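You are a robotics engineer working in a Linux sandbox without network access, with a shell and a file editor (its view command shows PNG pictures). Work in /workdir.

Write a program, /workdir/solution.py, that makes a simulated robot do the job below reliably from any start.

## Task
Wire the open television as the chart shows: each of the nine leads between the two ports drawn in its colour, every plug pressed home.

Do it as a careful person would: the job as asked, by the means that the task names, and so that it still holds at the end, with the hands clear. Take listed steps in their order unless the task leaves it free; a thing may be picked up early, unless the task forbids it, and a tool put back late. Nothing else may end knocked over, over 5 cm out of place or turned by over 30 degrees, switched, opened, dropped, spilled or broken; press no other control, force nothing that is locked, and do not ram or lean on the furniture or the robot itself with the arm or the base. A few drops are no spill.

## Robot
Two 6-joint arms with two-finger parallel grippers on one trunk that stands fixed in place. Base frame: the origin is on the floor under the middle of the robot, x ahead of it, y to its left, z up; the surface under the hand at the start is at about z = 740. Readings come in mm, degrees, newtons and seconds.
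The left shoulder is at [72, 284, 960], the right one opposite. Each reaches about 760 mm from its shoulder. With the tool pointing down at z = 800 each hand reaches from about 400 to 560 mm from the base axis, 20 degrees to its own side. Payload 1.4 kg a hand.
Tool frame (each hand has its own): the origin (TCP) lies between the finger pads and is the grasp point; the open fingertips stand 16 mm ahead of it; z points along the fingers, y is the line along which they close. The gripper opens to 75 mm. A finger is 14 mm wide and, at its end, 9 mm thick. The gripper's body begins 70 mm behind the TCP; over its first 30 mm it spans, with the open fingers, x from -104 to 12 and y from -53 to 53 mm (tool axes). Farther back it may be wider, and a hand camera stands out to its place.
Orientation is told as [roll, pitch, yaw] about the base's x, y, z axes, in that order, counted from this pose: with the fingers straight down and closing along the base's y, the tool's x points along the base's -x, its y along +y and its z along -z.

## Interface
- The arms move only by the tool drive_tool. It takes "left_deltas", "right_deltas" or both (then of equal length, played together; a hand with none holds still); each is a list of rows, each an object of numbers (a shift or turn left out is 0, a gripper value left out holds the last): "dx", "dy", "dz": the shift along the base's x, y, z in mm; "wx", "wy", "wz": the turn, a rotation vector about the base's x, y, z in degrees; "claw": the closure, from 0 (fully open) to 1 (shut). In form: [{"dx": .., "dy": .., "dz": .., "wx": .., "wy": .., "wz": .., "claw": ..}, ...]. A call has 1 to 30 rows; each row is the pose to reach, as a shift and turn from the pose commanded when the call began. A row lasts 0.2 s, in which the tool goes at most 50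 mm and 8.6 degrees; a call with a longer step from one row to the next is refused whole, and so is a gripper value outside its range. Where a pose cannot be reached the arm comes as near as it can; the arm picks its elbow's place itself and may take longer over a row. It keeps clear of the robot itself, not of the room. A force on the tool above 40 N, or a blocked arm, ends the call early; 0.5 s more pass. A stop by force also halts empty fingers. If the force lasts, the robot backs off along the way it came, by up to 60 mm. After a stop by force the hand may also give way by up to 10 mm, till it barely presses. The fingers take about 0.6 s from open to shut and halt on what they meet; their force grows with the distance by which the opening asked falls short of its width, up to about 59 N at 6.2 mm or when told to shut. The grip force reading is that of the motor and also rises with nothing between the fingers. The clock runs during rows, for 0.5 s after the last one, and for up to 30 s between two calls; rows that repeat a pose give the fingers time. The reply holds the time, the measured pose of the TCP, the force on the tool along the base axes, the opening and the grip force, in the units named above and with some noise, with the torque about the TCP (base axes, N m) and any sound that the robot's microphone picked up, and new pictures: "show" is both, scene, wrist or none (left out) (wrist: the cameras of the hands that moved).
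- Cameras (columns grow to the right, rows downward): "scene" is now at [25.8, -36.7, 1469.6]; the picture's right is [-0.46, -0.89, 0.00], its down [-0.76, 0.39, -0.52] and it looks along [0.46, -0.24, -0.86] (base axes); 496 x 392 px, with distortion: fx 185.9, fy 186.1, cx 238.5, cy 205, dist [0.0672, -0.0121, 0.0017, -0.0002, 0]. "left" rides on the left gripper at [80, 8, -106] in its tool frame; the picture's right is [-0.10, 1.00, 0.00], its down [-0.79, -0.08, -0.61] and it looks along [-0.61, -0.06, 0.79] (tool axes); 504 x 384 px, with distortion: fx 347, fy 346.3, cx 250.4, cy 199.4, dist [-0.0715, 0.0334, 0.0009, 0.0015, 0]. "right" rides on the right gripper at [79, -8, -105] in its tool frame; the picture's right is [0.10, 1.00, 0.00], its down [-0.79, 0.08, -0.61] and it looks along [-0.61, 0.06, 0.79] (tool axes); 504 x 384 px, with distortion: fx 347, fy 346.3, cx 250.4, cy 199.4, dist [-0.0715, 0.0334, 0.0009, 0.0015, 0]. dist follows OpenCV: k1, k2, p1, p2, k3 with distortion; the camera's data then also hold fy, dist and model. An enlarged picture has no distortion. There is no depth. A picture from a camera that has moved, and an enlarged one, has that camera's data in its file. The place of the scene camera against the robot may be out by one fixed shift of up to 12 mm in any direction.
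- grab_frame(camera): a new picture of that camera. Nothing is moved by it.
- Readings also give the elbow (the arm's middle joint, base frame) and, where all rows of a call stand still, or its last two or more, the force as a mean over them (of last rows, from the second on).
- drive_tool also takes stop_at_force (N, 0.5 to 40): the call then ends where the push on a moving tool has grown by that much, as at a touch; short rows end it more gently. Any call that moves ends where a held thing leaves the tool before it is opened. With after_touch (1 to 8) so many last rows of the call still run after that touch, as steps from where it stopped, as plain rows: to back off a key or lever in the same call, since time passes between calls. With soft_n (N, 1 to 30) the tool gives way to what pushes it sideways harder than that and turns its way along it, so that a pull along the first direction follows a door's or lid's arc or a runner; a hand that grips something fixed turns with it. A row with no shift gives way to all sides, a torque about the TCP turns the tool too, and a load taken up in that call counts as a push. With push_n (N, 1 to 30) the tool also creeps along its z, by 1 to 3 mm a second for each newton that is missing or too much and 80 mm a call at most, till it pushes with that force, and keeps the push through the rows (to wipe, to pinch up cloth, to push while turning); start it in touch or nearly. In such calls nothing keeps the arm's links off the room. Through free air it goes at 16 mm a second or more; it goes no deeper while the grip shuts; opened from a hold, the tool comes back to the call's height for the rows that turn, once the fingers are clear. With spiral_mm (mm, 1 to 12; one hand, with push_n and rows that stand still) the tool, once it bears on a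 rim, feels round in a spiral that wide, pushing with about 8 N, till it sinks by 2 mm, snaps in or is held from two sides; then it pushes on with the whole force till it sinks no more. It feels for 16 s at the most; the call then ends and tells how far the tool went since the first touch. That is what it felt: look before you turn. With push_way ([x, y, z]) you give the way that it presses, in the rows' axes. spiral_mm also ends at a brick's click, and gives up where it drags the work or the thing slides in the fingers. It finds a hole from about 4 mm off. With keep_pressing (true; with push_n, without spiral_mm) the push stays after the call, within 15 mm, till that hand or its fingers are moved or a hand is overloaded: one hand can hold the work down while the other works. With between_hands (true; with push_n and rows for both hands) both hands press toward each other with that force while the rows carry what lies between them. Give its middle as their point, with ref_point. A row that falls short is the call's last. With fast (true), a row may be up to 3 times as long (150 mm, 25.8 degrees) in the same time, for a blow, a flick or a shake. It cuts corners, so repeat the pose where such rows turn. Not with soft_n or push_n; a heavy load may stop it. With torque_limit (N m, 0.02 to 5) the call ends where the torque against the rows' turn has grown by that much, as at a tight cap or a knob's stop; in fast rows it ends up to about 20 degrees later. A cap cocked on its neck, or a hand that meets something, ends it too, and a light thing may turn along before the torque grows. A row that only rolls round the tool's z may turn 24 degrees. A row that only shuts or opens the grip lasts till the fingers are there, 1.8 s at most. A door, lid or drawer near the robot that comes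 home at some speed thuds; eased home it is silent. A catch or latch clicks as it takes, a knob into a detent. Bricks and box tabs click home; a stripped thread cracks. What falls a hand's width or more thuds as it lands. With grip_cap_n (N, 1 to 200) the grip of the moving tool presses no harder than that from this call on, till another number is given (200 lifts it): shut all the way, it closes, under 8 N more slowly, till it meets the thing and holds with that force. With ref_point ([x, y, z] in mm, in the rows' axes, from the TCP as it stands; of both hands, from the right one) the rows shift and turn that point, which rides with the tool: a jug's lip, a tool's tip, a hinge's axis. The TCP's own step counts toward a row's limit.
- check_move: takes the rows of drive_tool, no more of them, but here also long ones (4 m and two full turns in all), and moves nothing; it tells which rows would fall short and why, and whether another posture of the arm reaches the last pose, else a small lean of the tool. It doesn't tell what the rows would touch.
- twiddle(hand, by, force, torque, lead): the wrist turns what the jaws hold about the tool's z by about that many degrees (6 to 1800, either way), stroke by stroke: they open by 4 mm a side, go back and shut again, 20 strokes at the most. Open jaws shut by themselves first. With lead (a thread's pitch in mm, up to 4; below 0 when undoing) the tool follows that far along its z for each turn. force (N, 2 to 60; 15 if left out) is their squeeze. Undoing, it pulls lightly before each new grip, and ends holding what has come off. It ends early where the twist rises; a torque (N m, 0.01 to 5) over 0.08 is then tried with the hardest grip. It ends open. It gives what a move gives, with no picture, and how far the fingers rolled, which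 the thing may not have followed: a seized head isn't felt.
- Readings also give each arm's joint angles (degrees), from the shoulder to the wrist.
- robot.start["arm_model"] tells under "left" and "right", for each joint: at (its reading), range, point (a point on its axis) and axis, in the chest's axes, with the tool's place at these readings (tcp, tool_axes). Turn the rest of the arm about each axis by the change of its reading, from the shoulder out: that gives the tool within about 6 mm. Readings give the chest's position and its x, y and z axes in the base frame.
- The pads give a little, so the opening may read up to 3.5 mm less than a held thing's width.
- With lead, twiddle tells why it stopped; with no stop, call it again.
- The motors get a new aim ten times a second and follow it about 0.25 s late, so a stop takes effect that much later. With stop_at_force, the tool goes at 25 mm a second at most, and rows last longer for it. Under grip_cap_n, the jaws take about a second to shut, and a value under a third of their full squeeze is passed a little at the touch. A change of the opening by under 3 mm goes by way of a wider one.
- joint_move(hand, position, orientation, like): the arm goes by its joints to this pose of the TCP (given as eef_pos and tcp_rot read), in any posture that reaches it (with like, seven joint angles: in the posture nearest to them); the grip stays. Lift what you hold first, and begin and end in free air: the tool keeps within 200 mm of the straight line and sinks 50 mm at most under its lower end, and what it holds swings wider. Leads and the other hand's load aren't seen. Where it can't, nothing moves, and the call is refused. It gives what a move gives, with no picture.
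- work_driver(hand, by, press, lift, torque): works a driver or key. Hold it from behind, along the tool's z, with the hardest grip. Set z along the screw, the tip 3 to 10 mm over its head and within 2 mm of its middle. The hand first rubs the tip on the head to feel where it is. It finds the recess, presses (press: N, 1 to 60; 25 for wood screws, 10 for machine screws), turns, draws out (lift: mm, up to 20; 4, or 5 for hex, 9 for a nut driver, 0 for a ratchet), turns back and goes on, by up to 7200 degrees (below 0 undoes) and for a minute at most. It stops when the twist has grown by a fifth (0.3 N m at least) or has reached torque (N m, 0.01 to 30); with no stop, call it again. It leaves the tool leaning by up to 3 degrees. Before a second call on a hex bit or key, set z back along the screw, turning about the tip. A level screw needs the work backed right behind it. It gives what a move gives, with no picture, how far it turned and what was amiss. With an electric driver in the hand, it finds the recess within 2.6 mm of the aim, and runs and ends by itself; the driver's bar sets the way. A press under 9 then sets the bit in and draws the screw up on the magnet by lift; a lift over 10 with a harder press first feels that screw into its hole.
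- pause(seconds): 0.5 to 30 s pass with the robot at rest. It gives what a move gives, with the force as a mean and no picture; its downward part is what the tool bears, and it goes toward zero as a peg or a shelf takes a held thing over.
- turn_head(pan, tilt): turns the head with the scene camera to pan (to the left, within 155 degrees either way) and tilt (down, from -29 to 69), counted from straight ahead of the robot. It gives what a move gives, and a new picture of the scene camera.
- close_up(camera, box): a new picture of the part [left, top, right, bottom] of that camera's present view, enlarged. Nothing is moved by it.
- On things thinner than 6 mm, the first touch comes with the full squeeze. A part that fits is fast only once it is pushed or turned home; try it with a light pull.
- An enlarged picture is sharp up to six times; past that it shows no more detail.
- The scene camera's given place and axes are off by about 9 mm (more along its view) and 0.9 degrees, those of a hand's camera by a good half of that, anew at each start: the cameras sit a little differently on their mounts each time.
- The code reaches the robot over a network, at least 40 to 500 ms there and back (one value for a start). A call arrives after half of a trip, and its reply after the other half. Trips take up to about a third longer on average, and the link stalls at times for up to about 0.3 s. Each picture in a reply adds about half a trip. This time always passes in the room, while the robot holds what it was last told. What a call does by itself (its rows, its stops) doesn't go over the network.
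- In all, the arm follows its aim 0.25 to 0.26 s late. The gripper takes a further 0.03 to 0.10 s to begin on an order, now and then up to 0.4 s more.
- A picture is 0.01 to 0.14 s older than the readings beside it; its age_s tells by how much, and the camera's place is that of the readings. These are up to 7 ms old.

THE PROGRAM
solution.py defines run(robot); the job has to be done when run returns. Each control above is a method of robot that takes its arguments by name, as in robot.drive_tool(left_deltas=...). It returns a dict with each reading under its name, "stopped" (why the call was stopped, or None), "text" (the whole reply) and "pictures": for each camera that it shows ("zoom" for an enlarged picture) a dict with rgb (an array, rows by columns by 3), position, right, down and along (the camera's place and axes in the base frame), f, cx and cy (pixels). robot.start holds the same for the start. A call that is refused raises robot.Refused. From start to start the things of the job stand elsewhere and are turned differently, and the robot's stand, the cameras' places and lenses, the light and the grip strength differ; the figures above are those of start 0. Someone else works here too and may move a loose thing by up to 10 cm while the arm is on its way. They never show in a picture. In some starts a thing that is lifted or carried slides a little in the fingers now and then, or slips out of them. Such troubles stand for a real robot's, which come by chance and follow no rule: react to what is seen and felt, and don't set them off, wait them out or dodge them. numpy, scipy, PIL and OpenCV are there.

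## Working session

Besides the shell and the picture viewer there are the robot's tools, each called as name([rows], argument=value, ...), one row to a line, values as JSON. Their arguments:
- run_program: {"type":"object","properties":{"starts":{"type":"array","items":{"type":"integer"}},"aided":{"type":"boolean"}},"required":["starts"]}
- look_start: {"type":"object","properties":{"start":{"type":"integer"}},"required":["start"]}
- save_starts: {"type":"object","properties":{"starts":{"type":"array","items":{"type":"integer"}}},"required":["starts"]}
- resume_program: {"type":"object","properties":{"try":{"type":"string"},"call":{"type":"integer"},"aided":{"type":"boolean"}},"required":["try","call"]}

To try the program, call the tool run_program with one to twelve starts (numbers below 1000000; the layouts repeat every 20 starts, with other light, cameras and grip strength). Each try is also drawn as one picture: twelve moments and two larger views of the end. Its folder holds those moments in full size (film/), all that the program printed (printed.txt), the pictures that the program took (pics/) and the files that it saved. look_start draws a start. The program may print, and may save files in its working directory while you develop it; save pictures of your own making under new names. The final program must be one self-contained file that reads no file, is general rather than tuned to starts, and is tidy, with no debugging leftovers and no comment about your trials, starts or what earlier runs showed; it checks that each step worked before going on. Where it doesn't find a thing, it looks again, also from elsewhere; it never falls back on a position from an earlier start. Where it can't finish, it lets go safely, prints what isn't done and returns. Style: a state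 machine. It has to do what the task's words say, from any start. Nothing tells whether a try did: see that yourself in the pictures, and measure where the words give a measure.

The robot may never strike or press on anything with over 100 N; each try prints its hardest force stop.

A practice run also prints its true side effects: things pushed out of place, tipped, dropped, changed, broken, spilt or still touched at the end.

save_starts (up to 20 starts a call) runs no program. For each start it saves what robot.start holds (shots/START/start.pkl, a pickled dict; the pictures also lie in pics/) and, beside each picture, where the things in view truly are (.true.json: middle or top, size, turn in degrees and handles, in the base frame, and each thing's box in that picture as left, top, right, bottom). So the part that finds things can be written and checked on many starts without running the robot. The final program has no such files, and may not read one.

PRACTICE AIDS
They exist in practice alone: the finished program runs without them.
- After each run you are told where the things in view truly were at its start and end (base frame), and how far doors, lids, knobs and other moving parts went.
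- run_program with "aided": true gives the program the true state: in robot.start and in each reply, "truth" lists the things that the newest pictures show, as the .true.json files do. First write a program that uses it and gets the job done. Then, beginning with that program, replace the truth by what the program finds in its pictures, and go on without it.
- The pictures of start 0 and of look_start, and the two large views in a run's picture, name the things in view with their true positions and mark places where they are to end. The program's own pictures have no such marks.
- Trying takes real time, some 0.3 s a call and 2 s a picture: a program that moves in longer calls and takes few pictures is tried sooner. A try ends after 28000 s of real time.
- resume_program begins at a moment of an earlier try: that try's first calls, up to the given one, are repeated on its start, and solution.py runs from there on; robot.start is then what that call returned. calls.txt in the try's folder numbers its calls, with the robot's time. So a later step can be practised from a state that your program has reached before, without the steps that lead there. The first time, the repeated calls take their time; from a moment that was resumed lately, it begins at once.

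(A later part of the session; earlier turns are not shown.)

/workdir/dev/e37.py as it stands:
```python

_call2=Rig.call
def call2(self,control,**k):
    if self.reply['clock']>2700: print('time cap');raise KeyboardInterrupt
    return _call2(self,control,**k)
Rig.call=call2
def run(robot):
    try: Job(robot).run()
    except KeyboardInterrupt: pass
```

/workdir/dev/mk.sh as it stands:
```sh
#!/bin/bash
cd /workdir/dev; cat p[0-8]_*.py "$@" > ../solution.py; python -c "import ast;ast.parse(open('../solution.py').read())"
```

```bash
cd /workdir/dev; cat p0_dbg.py p1_geom.py p8_dbg.py
```

```text
import numpy as np,pickle
np.set_printoptions(precision=1,suppress=True,linewidth=200)
def show(T): return np.r_[T[:3,3],turn_of(T[:3,:3])].round(1)
def showd(T): return np.r_[T[:3,3],turn_of(T[:3,:3]@DOWN)].round(1)
_LOG=None;_N=[0];_TRUTH=[[]]
def P(*a):
    global _LOG
    if _LOG is None: _LOG=open('log.txt','w')
    print(*[round(float(v),2) if isinstance(v,(float,np.floating)) else v for v in a],file=_LOG,flush=True)
def log(*a):
    if a[0]=='  drive':
        _,arm,n,o,r=a
        extra=[l for l in r['text'].split('\n') if not l.startswith(('left_','right_','chest','head pan','clock','left joints','right joints','Picture','picture','force stops so far')) and l.strip()]
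        P(f"  #{_N[0]} {arm.name[0]} t={r['clock']:.0f} n={n}",showd(arm.tool()),'F',arm.get('force'),'w',arm.get('grip_width'),' | '.join(extra)[:330])
    else: P(*a)
def trs(col): return [(np.round(t['centre'],1).tolist(),t['yaw'],t.get('tilt')) for t in _TRUTH[0] if t['name']==col+' plug']
def near_truth(arm,col):
    ts=trs(col);p=arm.read()[:3,3]
    return min(ts,key=lambda t:norm(t[0]-p)) if ts else None
def dbg_truth(rig,lead,tag): P('  truth',tag,trs(lead.colour))
def dbg_keep(arm,pic,tag,lead,T,share,guess=None,socket=None):
    t=near_truth(arm,lead.colour);tool=arm.tool()
    import cv2
    pickle.dump(dict(n=_N[0],tag=tag,col=lead.colour,w=lead.width,P=T,share=share,guess=guess,socket=socket,T=pic.T,tool=tool,mount=arm.mount,held=arm.held,base=arm.rig.base,truth=t,opening=float(arm.get('grip_width')),f=pic.f,c=pic.c,mask=cv2.imencode('.png',pic.mask)[1],jpg=cv2.imencode('.jpg',pic.rgb,[cv2.IMWRITE_JPEG_QUALITY,96,cv2.IMWRITE_JPEG_SAMPLING_FACTOR,cv2.IMWRITE_JPEG_SAMPLING_FACTOR_444])[1]),open(f'k{_N[0]:04d}{tag}.pkl','wb'))
    if tag=='held': W=tool@T;P('  held',_N[0],'a',angle_of(T),'grip',apply(T,GRIP_POINT),'moved',show(inv(guess)@T)[:3],'sh',share,'tilt',np.degrees(np.arccos(-W[2,2])),'true',t and t[2])
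    elif tag=='slot': P('  slot',_N[0],T[:3,3],'sh',share)
    else: P('  '+tag,_N[0],T[:3,3],'tilt',np.degrees(np.arccos(-T[2,2])),'hd',heading(T[:3,2]),'moved',None if guess is None else show(inv(guess)@T),'sh',share,'true',t and t[2])
def dbg_look(arm,tag,lead,socket):
    pic=arm.look(np.vstack([mouth(socket)+lattice([-9,9],[-13,13],[0]),round_plug(arm.plug(),3)]));dbg_keep(arm,pic,tag,lead,arm.plug(),0,None,socket)
def dbg_over(rig): rig.look(lattice([-40,250],[-250,340],[0]))
ONLY=None
def dbg_choose(job):
    global _SEED
    _SEED=int(job.rig.robot.start['pictures']['scene']['rgb'].astype(int).sum())
    if ONLY:
        for l in job.leads: l.setbacks=0 if l.colour in ONLY(_SEED) else 99
    P('base',show(inv(job.rig.base)),'mounts',job.left.mount_share,job.right.mount_share,[l.colour for l in job.leads if not l.setbacks])
def dbg_seated(arm,lead):
    if arm.name=='left' and lead.seated and norm(arm.tool()[:3,3]-mouth(lead.seated[-1]))<70:
        socket=lead.seated[-1];G=seated_plug(socket);pic=arm.look(round_plug(G,8))
        dbg_keep(arm,pic,'seated',lead,G,0,None,socket)
def dbg_stands(job,pic):
    P('stands',_N[0],dict(job.rig.sounds),' '.join(f"{l.colour[:3]}{s}{'*' if s in l.seated else ''}={stands_in(pic,l,s):.2f}" for l in job.leads for s in l.sockets))
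    pickle.dump(dict(T=pic.T,f=pic.f,c=pic.c,n=_N[0],seated={l.colour:list(l.seated) for l in job.leads}),open(f's{_N[0]:04d}.pkl','wb'))
_NOTE=[None]
def dbg_note(x=None):
    if x is not None: _NOTE[0]=np.array(x)
    return _NOTE[0]
def dbg_skip(lead): return lead.setbacks>=99
def dbg_tray(job): P('  tray truth',[(t['name'][:3],t['centre']) for t in _TRUTH[0] if t['name'].endswith('lead')][:3])
def dbg_hang(left,right,lead,tag):
    rig=left.rig;c=(left.tool()[:3,3]+right.tool()[:3,3])/2
    if tag!='free':
        left.look()
    P('  hang',tag,_N[0],'R',apply(inv(rig.base),right.tool()[:3,3]),'L',apply(inv(rig.base),left.tool()[:3,3]),trs(lead.colour))
def dbg_map(arm,pic,lead,grid,like):
    import cv2
    at=np.unravel_index(like.argmax(),like.shape);im=pic.rgb.copy();P('  hanging',_N[0],grid[at],like.max(),trs(lead.colour))
    for p in (grid[at],grid[0,0],grid[0,-1],grid[-1,0],grid[-1,-1]): cv2.circle(im,tuple(pic.project(p).astype(int).tolist()),7,(255,0,255),1)
    cv2.imwrite(f'h{_N[0]:04d}.jpg',im[:260,60:440,::-1])
import copy
import re
from collections import Counter
from functools import lru_cache, partial

import cv2
import numpy as np
from scipy.optimize import linear_sum_assignment
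from scipy.sparse import coo_matrix
from scipy.sparse.csgraph import dijkstra
from scipy.spatial.distance import cdist
from scipy.spatial.transform import Rotation

# ---------------------------------------------------------------- geometry
# Poses are 4 x 4 matrices; lengths are in mm and angles in degrees.

UP = np.array([0.0, 0.0, 1.0])


def pose(p=(0, 0, 0), R=None):
    T = np.eye(4)
    T[:3, 3] = p
    if R is not None:
        T[:3, :3] = R
    return T


def turn(vector):
    """The rotation matrix of a rotation vector."""
    return Rotation.from_rotvec(np.radians(vector)).as_matrix()


def turn_of(R):
    return np.degrees(Rotation.from_matrix(R).as_rotvec())


def rx(a):
    c, s = np.cos(np.radians(a)), np.sin(np.radians(a))
    return np.array([[1, 0, 0], [0, c, -s], [0, s, c]])


def ry(a):
    c, s = np.cos(np.radians(a)), np.sin(np.radians(a))
    return np.array([[c, 0, s], [0, 1, 0], [-s, 0, c]])


def rz(a):
    c, s = np.cos(np.radians(a)), np.sin(np.radians(a))
    return np.array([[c, -s, 0], [s, c, 0], [0, 0, 1]])


def inv(T):
    return pose(-T[:3, :3].T @ T[:3, 3], T[:3, :3].T)


def apply(T, points):
    return np.asarray(points, float) @ T[:3, :3].T + T[:3, 3]


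def norm(v):
    return np.linalg.norm(v, axis=-1)


def unit(v):
    v = np.asarray(v, float)
    return v / np.maximum(norm(v), 1e-9)[..., None]


def heading(v):
    return np.degrees(np.arctan2(v[1], v[0]))


def wrap(a):
    return (a + 180) % 360 - 180


def lattice(*axes):
    """All combinations of the given values, one to a row."""
    return np.stack(np.meshgrid(*axes, indexing="ij"), -1).reshape(-1, len(axes)).astype(float)


def span(reach, step):
    return np.arange(-round(reach / step), round(reach / step) + 1) * step


def nudge(x, about):
    """The motion that shifts by x[:3] and turns by x[3:] about a point."""
    R = turn(x[3:])
    return pose(about - R @ about + x[:3], R)


def lifted(T, height):
    return pose(height * UP) @ T


def backed(T, distance):
    return T @ pose(-distance * UP)


def blend(a, b, k):
    """The pose that lies the share k of the way from a to b."""
    return pose((1 - k) * a[:3, 3] + k * b[:3, 3], turn(k * turn_of(b[:3, :3] @ a[:3, :3].T)) @ a[:3, :3])


class Picture:
    """A picture with its camera, whose pose is T."""

    def __init__(self, data):
        self.rgb = np.asarray(data["rgb"])
        self.size = np.array(self.rgb.shape[1::-1])
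        axes = np.column_stack([data["right"], data["down"], data["along"]])
        self.T = pose(data["position"], Rotation.from_matrix(axes).as_matrix())
        self.f = np.array([data["f"], data.get("fy", data["f"])], float)
        self.c = np.array([data["cx"], data["cy"]], float)
        self.dist = np.array(data.get("dist", np.zeros(5)), float)
        self.log = np.log(cv2.GaussianBlur(self.rgb.astype(np.float32), (0, 0), 0.7) + 12)
        self.mask = np.zeros(self.rgb.shape[:2], np.uint8)

    @property
    def eye(self):
        return self.T[:3, 3]

    def project(self, points):
        q = (np.asarray(points, float) - self.eye) @ self.T[:3, :3]
        depth = np.maximum(q[..., 2], 1e-3)
        x, y = np.clip(q[..., 0] / depth, -2, 2), np.clip(q[..., 1] / depth, -2, 2)
        if self.dist.any():
            k1, k2, p1, p2, k3 = self.dist
            r = x * x + y * y
            g = 1 + r * (k1 + r * (k2 + r * k3))
            x, y = x * g + 2 * p1 * x * y + p2 * (r + 2 * x * x), y * g + p1 * (r + 2 * y * y) + 2 * p2 * x * y
        return np.stack([x, y], -1) * self.f + self.c

    def rays(self, pixels):
        xy = (np.asarray(pixels, float).reshape(-1, 2) - self.c) / self.f
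        if self.dist.any():
            xy = cv2.undistortPointsIter(xy[:, None], np.eye(3), self.dist, None, None, (3, 30, 1e-8))[:, 0]
        return unit(np.c_[xy, np.ones(len(xy))] @ self.T[:3, :3].T)

    def on_plane(self, pixels, frame, z):
        """Where the pixels' rays meet the level z of a frame, in that frame."""
        eye, rays = apply(inv(frame), self.eye), self.rays(pixels) @ frame[:3, :3]
        return eye + rays * ((z - eye[2]) / np.minimum(rays[:, 2:], -1e-3))

    def inside(self, uv, margin=0):
        return ((uv >= margin) & (uv <= self.size - 1 - margin)).all(-1)

    def hide(self, points, margin=0):
        """Marks what lies behind the convex body of these points as not to be used."""
        hull = cv2.convexHull(np.round(self.project(points)).astype(np.int32))
        cv2.fillConvexPoly(self.mask, hull, 1)
        if margin:
            cv2.polylines(self.mask, [hull], True, 1, 2 * margin)

    def shows(self, uv, margin=0):
        return self.inside(uv, margin) & (sample(self.mask, uv) == 0)


def sample(image, uv):
    """The image's values at pixels of any array shape."""
    flat = np.asarray(uv, np.float32).reshape(-1, 2)
    count, width = len(flat), 1024
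    flat = np.concatenate([flat, np.zeros((-count % width or width, 2), np.float32)]).reshape(-1, width, 2)
    out = cv2.remap(image, flat, None, cv2.INTER_LINEAR, borderMode=cv2.BORDER_REPLICATE)
    return out.reshape(-1, *image.shape[2:])[:count].reshape(uv.shape[:-1] + image.shape[2:])


class Edges:
    """Points on a model's edges: place, tangent, outward direction and the step in log colour from outside to inside."""

    def __init__(self):
        self.rows = []

    def line(self, a, b, out, step, gap, trim=0.0):
        a, b = np.array(a, float), np.array(b, float)
        length = norm(b - a) - 2 * trim
        count = max(int(round(length / gap)), 1)
        for k in range(count):
            along = trim + length * (k + 0.5) / count
            self.rows.append(np.r_[a + unit(b - a) * along, unit(b - a), out, step])

    def rectangle(self, x0, x1, y0, y1, z, step, gap, trim):
        self.line((x0, y0, z), (x0, y1, z), (-1, 0, 0), step, gap, trim)
        self.line((x1, y0, z), (x1, y1, z), (1, 0, 0), step, gap, trim)
        self.line((x0, y0, z), (x1, y0, z), (0, -1, 0), step, gap, trim)
        self.line((x0, y1, z), (x1, y1, z), (0, 1, 0), step, gap, trim)

    def done(self):
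        return np.array(self.rows)


def edge_pixels(pic, T, edges):
    """The pixels of a model's edge points and their outward normals in the picture."""
    P = apply(T, edges[:, :3])
    uv = pic.project(P)
    along = unit(pic.project(P + 0.2 * edges[:, 3:6] @ T[:3, :3].T) - uv)
    normal = along[:, ::-1] * [1, -1]
    outward = pic.project(P + 0.2 * edges[:, 6:9] @ T[:3, :3].T) - uv
    return uv, normal * np.where((normal * outward).sum(1) < 0, -1, 1)[:, None]


def contrast(change, step):
    """How strongly a change of log colour goes the expected way; with a step of zero, any way counts."""
    return np.where(step.any(-1), (change * step).sum(-1), 0.5 * norm(change))


def seek_edges(pic, uv, normal, step, reach):
    """Looks along each normal for the expected colour step. Gives the offset in pixels and the step's strength."""
    offsets = np.arange(-reach - 2, reach + 3.0)
    side = normal[:, None, ::-1] * [1, -1]
    line = uv[:, None] + offsets[None, :, None] * normal[:, None]
    colours = sum(sample(pic.log, line + k * side) for k in (-1, 0, 1)) / 3
    slope = contrast(colours[:, :-2] - colours[:, 2:], step[:, None])
    near = 1 - 0.5 * (offsets[2:-2] / (reach + 1)) ** 2
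    peak = (slope[:, 1:-1] >= slope[:, :-2]) & (slope[:, 1:-1] >= slope[:, 2:])
    best = (np.where(peak, np.sqrt(np.maximum(slope[:, 1:-1], 0)), 0) * near).argmax(1)
    rows = np.arange(len(uv))
    a, b, c = slope[rows, best], slope[rows, best + 1], slope[rows, best + 2]
    fine = np.clip(0.5 * (a - c) / np.minimum(a - 2 * b + c, -1e-6), -0.5, 0.5)
    return offsets[best + 2] + fine, np.where(peak[rows, best], b, 0)


def score_shifts(pic, T, edges, shifts, gap, cap=0.3, toll=0.0):
    """How many of a model's edge points fit the picture at each shift of its pose T, less a toll for each that shows.

    The colours are probed a gap of pixels to both sides, and their contrast counts up to the cap.
    """
    normal = edge_pixels(pic, T, edges)[1]
    uv = pic.project(apply(T, edges[:, :3]) + shifts[:, None])
    change = sample(pic.log, uv - gap * normal) - sample(pic.log, uv + gap * normal)
    return ((np.clip(contrast(change, edges[:, 9:12]) / cap, -1, 1) - toll) * pic.shows(uv)).sum(1)


def leeway(shifts, turns, ray=None, depth=0.0, spin=0.0):
    """How far a pose may be from its guess, as a covariance.

    If a ray is given, it may shift along it only by the depth, and turn about it by the spin more.
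    """
    spread = np.diag(np.r_[shifts, turns] ** 2.0)
    if ray is not None:
        along = np.outer(ray, ray)
        spread[:3, :3] = (np.eye(3) - along) @ spread[:3, :3] @ (np.eye(3) - along) + depth ** 2 * along
        spread[3:, 3:] += spin ** 2 * along
    return spread + 1e-6 * np.eye(6)


def fit_edges(pics, edges, T, spread, reaches, about, prior=None, floor=0.06):
    """Moves a model's pose T till its edges lie on those of the pictures. Gives the pose and the share that fits.

    spread: the leeway from the prior, in the model's axes and with turns about a point.
    """
    about, prior = np.array(about, float), T if prior is None else prior
    pull, share = np.linalg.inv(spread), 0.0
    for reach in reaches:
        rows = []
        for pic in pics:
            uv, normal = edge_pixels(pic, T, edges)
            use = pic.shows(uv, 3)
            if use.any():
                uv, normal, part = uv[use], normal[use], edges[use]
                moved = [pic.project(apply(T @ nudge(d, about), part[:, :3])) for d in 0.05 * np.eye(6)]
                slopes = [((m - uv) * normal).sum(1) / 0.05 for m in moved]
                rows += list(np.column_stack([*seek_edges(pic, uv, normal, part[:, 9:12], reach), *slopes]))
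        if len(rows) < 6:
            return T, 0.0
        miss, strength, J = np.split(np.array(rows), [1, 2], axis=1)
        miss, weight = miss[:, 0], np.clip(strength[:, 0] / floor - 1, 0, 1)
        away = inv(prior) @ T
        away = np.r_[apply(away, about) - about, turn_of(away[:3, :3])]
        x, noise = np.zeros(6), max(reach / 2.5, 1.0)
        for scale in (2.0, 1.4, 1.0, 0.7, 0.5, 0.5):
            w = weight / (1 + ((miss - J @ x) / (scale * noise)) ** 2) ** 2 / noise ** 2
            x = np.linalg.solve(J.T @ (J * w[:, None]) + pull, J.T @ (w * miss) - pull @ away)
        T = T @ nudge(x, about)
        share = float((weight * (abs(miss - J @ x) < 1.5 * noise)).mean())
    return T, share
_call=Rig.call
def call(self,control,**k):
    _N[0]+=1;r=_call(self,control,**k)
    if 'truth' in r: _TRUTH[0]=r['truth']
    return r
Rig.call=call
```

```bash
cd /workdir/dev; cat p5_arm.py p4_hand.py
```

```text
# ---------------------------------------------------------------- moving and looking

DEAD_BAND = np.array([0.25, -0.45, 0.45, -0.35, 0.32, 0.32])  # how far friction holds each joint off its aim
STIFFNESS = np.array([1.4, 1.4, 1.4, 0.175, 0.175, 0.175])  # of the joints, in N m a degree
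FELL_SHORT = re.compile(r"(\w+) hand out of reach.*?row (\d+).*?short by ([\d.]+) mm and ([\d.]+) deg")
PARKED = {"left": [100, 580, 1000], "right": [100, -600, 1000]}
BALL = unit(lattice(*[[-1, 0, 1]] * 3))
SHAKE = np.array([2.6, -2.3, 2.0, -1.7, 1.4, -1.1, 0.8, -0.5, 0.2, 0])


class Setback(Exception):
    """A step that didn't work."""


def box_round(pic, points, most=6.0):
    """The part of a picture, in its proportions, that holds these points."""
    uv = pic.project(points)
    low, high = uv.min(0), uv.max(0)
    half = pic.size / 2 * np.clip(((high - low) / pic.size).max(), 1 / most, 1)
    centre = np.clip((low + high) / 2, half, pic.size - half)
    return np.r_[centre - half, centre + half]


class Rig:
    """The robot, its latest readings, and the pose of its base in the set's frame."""

    def __init__(self, robot):
        self.robot, self.reply, self.base = robot, robot.start, np.eye(4)
        self.camera = Picture(self.reply["pictures"]["scene"])
        self.left, self.right = Arm(self, "left"), Arm(self, "right")
        self.sounds = Counter()

    def call(self, control, **arguments):
        try:
            reply = getattr(self.robot, control)(**arguments)
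        except self.robot.Refused as refusal:
            raise Setback(f"{control} was refused ({refusal})") from refusal
        if "clock" in reply:
            self.reply = reply
        for sounds in re.findall(r"heard:(.*)", reply["text"]):
            self.sounds.update(re.findall(r"\w+", sounds))
        return reply

    def picture(self, camera, box=None):
        """A new picture, enlarged if a box is given, with its camera as the robot reads it."""
        if box is None:
            return Picture(self.call("grab_frame", camera=camera)["pictures"][camera])
        return Picture(self.call("close_up", camera=camera, box=[int(round(v)) for v in box])["pictures"]["zoom"])

    def turn_head(self, pan, tilt):
        self.camera = Picture(self.call("turn_head", pan=pan, tilt=tilt)["pictures"]["scene"])

    def look(self, points=None):
        """A picture of the head's camera in the set's frame, enlarged round the points if any are given."""
        pic = self.picture("scene", None if points is None else box_round(self.camera, apply(inv(self.base), points)))
        pic.T = self.base @ pic.T
        return pic

    def hide_arms(self, pic):
        for arm in (self.left, self.right):
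            for *centre, radius in limbs(arm.name, arm.read()):
                pic.hide(apply(self.base, centre + radius * BALL))

    def tracks(self, goals, pace):
        """For each arm the rows that lead through its poses, in step with the other's and so many mm long at most."""
        tracks = {arm: [arm.aim] for arm in goals}
        for poses in zip(*goals.values()):
            legs = [arm.between(tracks[arm][-1], arm.as_read(T)) for arm, T in zip(goals, poses)]
            steps = [inv(leg(k)) @ leg(k + 0.1) for leg in legs for k in np.arange(10) / 10]
            count = int(10 * max(max(norm(T[:3, 3]) / pace, norm(turn_of(T[:3, :3])) / 7.5) for T in steps)) + 1
            for arm, leg in zip(goals, legs):
                tracks[arm] += [leg(k / count) for k in range(1, count + 1)]
        return {arm: track[1:] for arm, track in tracks.items()}

    def follow(self, tracks, opening=None, **options):
        """Commands one row for each pose, given as the arm reads it."""
        for first in range(0, max(map(len, tracks.values())), 30):
            batches = {arm: track[first:first + 30] for arm, track in tracks.items()}
            rows = {f"{arm.name}_deltas": arm.rows(batch, opening) for arm, batch in batches.items()}
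            reply = self.call("drive_tool", **rows, **options)
            short = FELL_SHORT.search(reply["text"])
            for arm, batch in batches.items():
                before, arm.aim = [arm.aim, *batch][:int(short[2]) + 1 if short else None][-2:]
                if reply["stopped"]:
                    arm.aim = arm.read()
                elif short and short[1] == arm.name and "would meet" in reply["text"]:
                    arm.aim = blend(arm.aim, before, min(float(short[3]) / (norm((arm.aim - before)[:3, 3]) + 0.1), 1))
                elif short and short[1] == arm.name and (float(short[3]) > 5 or float(short[4]) > 3):
                    arm.aim = arm.read()
                log("  drive", arm, len(batch), None, reply)
            if reply["stopped"]:
                raise Setback(f"a move was stopped ({reply['stopped']})")
            if short and any(norm((arm.aim - track[-1])[:3, 3]) > 25 for arm, track in tracks.items()):
                raise Setback("a pose was out of reach")
            if short:
                return

    def move(self, goals, pace=40.0):
        self.follow(self.tracks(goals, pace))


class Arm:
    """One arm. Its poses are in the set's frame: the readings, corrected by what its camera saw last."""

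    def __init__(self, rig, name):
        self.rig, self.name = rig, name
        self.shift, self.tilt = np.zeros(3), np.eye(3)
        self.aim = self.read()
        self.held = None  # the pose of the plug between the fingers, in the tool frame
        self.camera = Picture(rig.reply["pictures"][name])
        self.told_mount = inv(self.read()) @ self.camera.T
        self.mount, self.mount_share = find_mount(self.camera, self.read(), self.get("grip_width"))

    def get(self, reading):
        return np.array(self.rig.reply[f"{self.name}_{reading}"], float)

    def read(self):
        return pose(self.get("eef_pos"), Rotation.from_euler("xyz", self.get("tcp_rot"), degrees=True).as_matrix() @ DOWN)

    def corrected(self, read):
        return self.rig.base @ pose(read[:3, 3] + self.shift, self.tilt @ read[:3, :3])

    def as_read(self, T):
        T = inv(self.rig.base) @ T
        return pose(T[:3, 3] - self.shift, self.tilt.T @ T[:3, :3])

    def tool(self):
        return self.corrected(self.read())

    def plug(self):
        return self.tool() @ self.held

    def holds(self):
        return self.held is not None and self.get("grip_width") > 5

    def look(self, points=None):
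        """A picture of the hand's camera, enlarged round the points if any are given, with the hand masked."""
        self.camera.T = self.tool() @ self.mount
        pic = self.rig.picture(self.name, None if points is None else box_round(self.camera, points))
        tool = self.corrected(pic.T @ inv(self.told_mount))
        pic.T = tool @ self.mount
        for side in (-1, 1):
            pic.hide(apply(tool, finger(side, self.get("grip_width"))), int(pic.f[0] / 170))
        pic.hide(apply(tool, PALM))
        return pic

    def correct(self, motion):
        """Takes it that the tool's true pose is this motion of the one believed so far."""
        true, read = inv(self.rig.base) @ motion @ self.tool(), self.read()
        self.shift, self.tilt = true[:3, 3] - read[:3, 3], true[:3, :3] @ read[:3, :3].T

    def sight_set(self, near=False):
        """Corrects the readings by a picture of the set; `near` if they were so corrected close by. Tells whether it fitted."""
        pic = self.look()
        if self.held is not None:
            pic.hide(apply(self.plug(), plug_parts(18)[0]), 2)
        as_read, spread = self.tool() @ inv(self.rig.base @ self.read()), leeway((20, 20, 15), (4, 4, 5))
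        guesses = [(np.eye(4), 0)] * near + [(np.eye(4), 20)]
        guesses += [(lifted(T, height), 90) for height in (0, 22, -22) for T in (np.eye(4), as_read)]
        best, most = None, 0.55
        for guess, reach in guesses:
            T, share = locate_set(pic, guess, reach, spread)
            if reach > 20:
                T, share = locate_set(pic, T, 0, spread)
            log("sight", self.name, reach, show(inv(self.tool()) @ inv(T) @ self.tool()), round(share, 2))
            if share > most:
                best, most = T, share
                if share > 0.7 or norm((inv(T) @ self.tool() - self.tool())[:3, 3]) < (15 if near else 25):
                    break
        if best is not None:
            self.correct(inv(best))
        return best is not None

    def room(self, T):
        """How well the arm reaches a pose: below zero it is too near a joint's end or the robot's own body."""
        T = self.as_read(T)
        return min(joint_margin(self.name, T) - 4, (clearance(self.name, T) - 10) / 2)

    def eased(self, T):
        """The pose, leant away from the arm's foot or toward it as little as it takes to be within reach."""
        out = unit((T[:3, 3] - apply(self.rig.base, [60, 300 * SIDES[self.name], 0])) * [1, 1, 0])
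        leant = [pose(T[:3, 3], turn(a * np.cross(out, UP)) @ T[:3, :3]) for a in sorted(range(-30, 61, 5), key=abs)]
        return max(leant, key=lambda T: min(self.room(T), 3))

    def pressing(self, T, point, force):
        """The aim with which a point of the tool, resting at the pose T, presses straight down with a force."""
        q = joints_for(self.name, self.as_read(T))
        if q is None:
            return lifted(T, -2 * force)
        drops = [apply(self.corrected(pose_at(self.name, q + d)), point)[2] - apply(T, point)[2] for d in 0.01 * np.eye(6)]
        return self.corrected(pose_at(self.name, q - np.degrees(drops) * force / 10 / STIFFNESS))

    def rows(self, track, opening):
        steps = [np.r_[T[:3, 3] - self.aim[:3, 3], turn_of(T[:3, :3] @ self.aim[:3, :3].T)] for T in track]
        rows = [dict(zip(("dx", "dy", "dz", "wx", "wy", "wz"), map(float, step))) for step in steps]
        if opening is not None:
            rows[0]["claw"] = 1 - float(opening) / OPENING
        return rows

    def follow(self, track, opening=None):
        self.rig.follow({self: track}, opening)

    def between(self, start, goal):
        """The way from one pose as read to another with all joints turning evenly, as a function of 0 to 1."""
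        a, b = joints_for(self.name, start), joints_for(self.name, goal)
        if a is None or b is None:
            return lambda k: blend(start, goal, k)
        b = np.clip(b, JOINT_LOW + 1, JOINT_HIGH - 1)
        return lambda k: pose_at(self.name, (1 - k) * a + k * b)

    def track(self, goals, pace):
        return self.rig.tracks({self: goals}, pace)[self]

    def move(self, *goals, pace=40.0, opening=None):
        self.follow(self.track(goals, pace), opening)

    def shaken(self, read, strength):
        q = joints_for(self.name, read)
        return read if q is None else pose_at(self.name, q + strength * DEAD_BAND)

    def shake_to(self, goal, pace=20.0, opening=None):
        """Goes to a pose and works the joints' friction off by a dying shake."""
        track = self.track([goal], pace)
        self.follow(track + [self.shaken(track[-1], s) for s in SHAKE], opening)

    def settle(self, goal, tolerance=1.0, tries=3, pace=20.0, opening=None):
        """Goes to a pose in free air, and learns by how much the arm hangs off its aim there."""
        for _ in range(tries):
            self.shake_to(goal, pace, opening)
            miss = self.read()[:3, 3] - self.aim[:3, 3]
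            self.aim = pose(miss * (1 if norm(miss) > 2.5 else 0.5)) @ self.aim
            spin = turn_of(self.read()[:3, :3] @ self.aim[:3, :3].T)
            self.aim[:3, :3] = turn(spin * (1 if norm(spin) > 1 else 0.5)) @ self.aim[:3, :3]
            if norm(miss) < tolerance:
                break

    def wiggle(self, poses):
        """Goes slowly through the poses, shaking the joints so that their friction doesn't lead the tool astray."""
        track = [self.as_read(T) for T in poses]
        self.follow([self.shaken(T, (-1) ** k) for k, T in enumerate(track)] + track[-1:])

    def grip(self, opening, **options):
        self.rig.follow({self: [self.aim]}, opening, **options)
        return float(self.get("grip_width"))

    def parked(self):
        return norm(self.get("eef_pos") - PARKED[self.name]) < 50

    def park(self):
        """Goes to the side, where the arm is in the way neither of the other nor of the head's camera."""
        if not self.parked():
            self.aim = self.read()
            try:
                self.move(self.corrected(pose(PARKED[self.name], DOWN)))
            except Setback:
                self.rig.call("joint_move", hand=self.name, position=PARKED[self.name], orientation=[0, 0, 0])
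                self.aim = self.read()


# ---------------------------------------------------------------- the hand and the arm's reach

DOWN = np.diag([-1.0, 1.0, -1.0])  # the tool's axes with the fingers straight down
SIDES = {"left": 1, "right": -1}
OPENING = 75.0
FINGERTIP = 16.0
FINGER = np.array([  # the corners of a finger as it shows, in the tool frame, y counted from its inner face
    (6.75, 0, 13.2), (6.75, 2.25, 13.2), (7.2, 6.7, -13.7), (7.9, 21.4, -50.6), (-7.3, 0, 13.2), (-44.3, 0, -38.1),
    (-7.3, 2.25, 13.2), (6.4, 23, -60), (6.4, 0, -60), (-60, 0, -60), (-60, 10, -60), (7.2, 0, -13.7),
])
PALM = lattice([-104, 14], [-62, 62], [-100, -60])
HAND_BALLS = np.array([(0, 0, 8, 8), (81, 8, -117, 24), (-3, 48, -42, 20), (-3, -48, -42, 20), (-71, 0, -54, 62)], float)
PLATE_MIDDLE, PLATE_HALF = np.array([50, 0, 830]), np.array([110, 432, 20])
JOINT_LOW = np.array([-148, -88, 13.8, -88, 2, -118.0])
JOINT_HIGH = np.array([173, 118, 175, 88, 178, 118.0])


def finger(side, opening):
    return (FINGER + [0, opening / 2, 0]) * [1, side, 1]


def finger_edges(opening):
    edges = Edges()
    for side in (-1, 1):
        tip, outer, knee, shoulder, back, rear = finger(side, opening)[:6]
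        edges.line(outer, knee, (0, side, 0), BLACK, 3, 1.5)
        edges.line(knee, knee + 0.75 * (shoulder - knee), (0, side, 0), BLACK, 4, 3)
        edges.line(tip, outer, (1, 0, 1), BLACK, 0.55)
        edges.line(back, back + 0.6 * (rear - back), (0, -side, 0), BLACK, 5, 2)
    return edges.done()


def find_mount(pic, tool, opening):
    """The hand camera's pose in the tool frame, from where the open fingers show in its picture."""
    edges = finger_edges(opening)
    shifts = lattice(span(16, 1), span(10, 1), span(17, 1))
    best = shifts[score_shifts(pic, tool, edges, shifts @ tool[:3, :3].T, 1.5).argmax()]
    T, share = fit_edges([pic], edges, tool @ pose(best), leeway((4, 4, 4), (0.4, 0.4, 0.4)), (3, 2, 2), edges[:, :3].mean(0))
    return inv(T) @ pic.T, share


def joints_for(hand, T):
    """The six joint angles that give the tool this pose in the base frame, or None."""
    s, R = SIDES[hand], T[:3, :3]
    wrist = T[:3, 3] - 166.3 * R[:, 2] - 44 * R[:, 0] - [60, 300 * s, 960]
    yaw = heading(wrist)
    z = rz(-yaw) @ R[:, 2]
    pitch, lean = np.degrees(np.arctan2(-z[0], -z[2])), np.degrees(np.arcsin(np.clip(z[1], -1, 1)))
    roll = heading((rx(-lean) @ ry(-pitch) @ rz(-yaw) @ R @ DOWN)[:, 0])
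    joint = rz(-yaw) @ wrist + ry(pitch) @ [0, 0, 74] - [20, 0, 0]
    upper, fore = 264, np.hypot(245, 60)
    cosine = (joint @ joint - upper ** 2 - fore ** 2) / (2 * upper * fore)
    if abs(cosine) > 1:
        return None
    bend = np.arccos(cosine)
    shoulder = np.degrees(np.arctan2(joint[0], joint[2]) - np.arctan2(fore * np.sin(bend), upper + fore * cosine))
    elbow = np.degrees(bend + np.arctan2(60, 245))
    return np.array([-s * yaw, shoulder, elbow, pitch - shoulder - elbow + 180, 90 + s * lean, s * roll])


def joint_margin(hand, T):
    """How many degrees the joint nearest to its end has left at this pose."""
    q = joints_for(hand, T)
    return -90.0 if q is None else float(np.minimum(q - JOINT_LOW, JOINT_HIGH - q).min())


def pose_at(hand, q):
    """The tool's pose in the base frame at these joint angles."""
    s = SIDES[hand]
    yaw, pitch = rz(-s * q[0]), ry(q[1] + q[2] + q[3] - 180)
    R = yaw @ pitch @ rx(s * (q[4] - 90)) @ rz(s * q[5]) @ DOWN
    wrist = [20, 0, 0] + ry(q[1]) @ ([0, 0, 264] + ry(q[2]) @ [-60, 0, 245]) - pitch @ [0, 0, 74]
    return pose(yaw @ wrist + [60, 300 * s, 960] + 166.3 * R[:, 2] + 44 * R[:, 0], R)


def clearance(hand, T):
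    """How far the hand keeps from the robot's own base plate and from the foot of its arm."""
    centres = apply(T, HAND_BALLS[:, :3] * [1, SIDES[hand], 1])
    plate = norm(np.maximum(abs(centres - PLATE_MIDDLE) - PLATE_HALF, 0))
    foot = np.hypot(np.maximum(norm(abs(centres[:, :2] - [60, 0]) - [0, 300]) - 58, 0), np.maximum(centres[:, 2] - 1000, 0))
    return float((np.minimum(plate, foot) - HAND_BALLS[:, 3]).min())


def lowest(T):
    """The height of the lowest part of the hand at this pose, apart from the fingers."""
    return min(apply(T, PALM)[:, 2].min(), apply(T, HAND_BALLS[1, :3])[2] - HAND_BALLS[1, 3])


def limbs(hand, T):
    """Balls (place and radius) that cover the hand and the arm at this pose in the base frame, all but the fingertips."""
    s, q = SIDES[hand], joints_for(hand, T)
    balls = [np.c_[apply(T, HAND_BALLS[1:, :3] * [1, s, 1]), HAND_BALLS[1:, 3]]]
    if q is not None:
        frame = pose([60, 300 * s, 960], rz(-s * q[0]))
        elbow = [20, 0, 0] + ry(q[1]) @ [0, 0, 264]
        joint = elbow + ry(q[1] + q[2]) @ [-60, 0, 245]
        chain = [*apply(frame, [[20, 0, 0], elbow, joint]), apply(T, [-44, 0, -166]), apply(T, [-44, 0, -100])]
        balls += [np.c_[np.linspace(a, b, int(norm(b - a) / 45) + 2), np.full(int(norm(b - a) / 45) + 2, 48)] for a, b in zip(chain, chain[1:])]
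    return np.vstack(balls)


def apart(left, right):
    """How far the two arms keep from each other at these poses in the base frame."""
    a, b = limbs("left", left), limbs("right", right)
    return float((norm(a[:, None, :3] - b[:, :3]) - a[:, None, 3] - b[:, 3]).min())
```

```bash
cd /workdir/dev; ./mk.sh e37.py; time python dry.py ../solution.py 0 2>&1 | tail -30
```

```text
Traceback (most recent call last):
  File "/workdir/dev/dry.py", line 60, in <module>
    f=Fake();JOB=Job(f);JOB.run();print(round(f.r['clock']),{l.colour:l.setbacks for l in JOB.leads if l.setbacks},f.worst)
                        ~~~~~~~^^
  File "../solution.py", line 1639, in run
    state = state()
  File "../solution.py", line 1811, in stand
    stand_plug(self.right, self.lead)
    ~~~~~~~~~~^^^^^^^^^^^^^^^^^^^^^^^
  File "../solution.py", line 1253, in stand_plug
    wait_still(arm)
    ~~~~~~~~~~^^^^^
  File "../solution.py", line 1227, in wait_still
    arm.rig.call("pause", seconds=0.5)
    ~~~~~~~~~~~~^^^^^^^^^^^^^^^^^^^^^^
  File "../solution.py", line 1964, in call2
    return _call2(self,control,**k)
  File "../solution.py", line 1956, in call
    _N[0]+=1;r=_call(self,control,**k)
               ~~~~~^^^^^^^^^^^^^^^^^^
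  File "../solution.py", line 880, in call
    reply = getattr(self.robot, control)(**arguments)
            ~~~~~~~^^^^^^^^^^^^^^^^^^^^^
AttributeError: 'Fake' object has no attribute 'pause'
real	0m5.962s
user	0m5.282s
sys	0m0.541s
```

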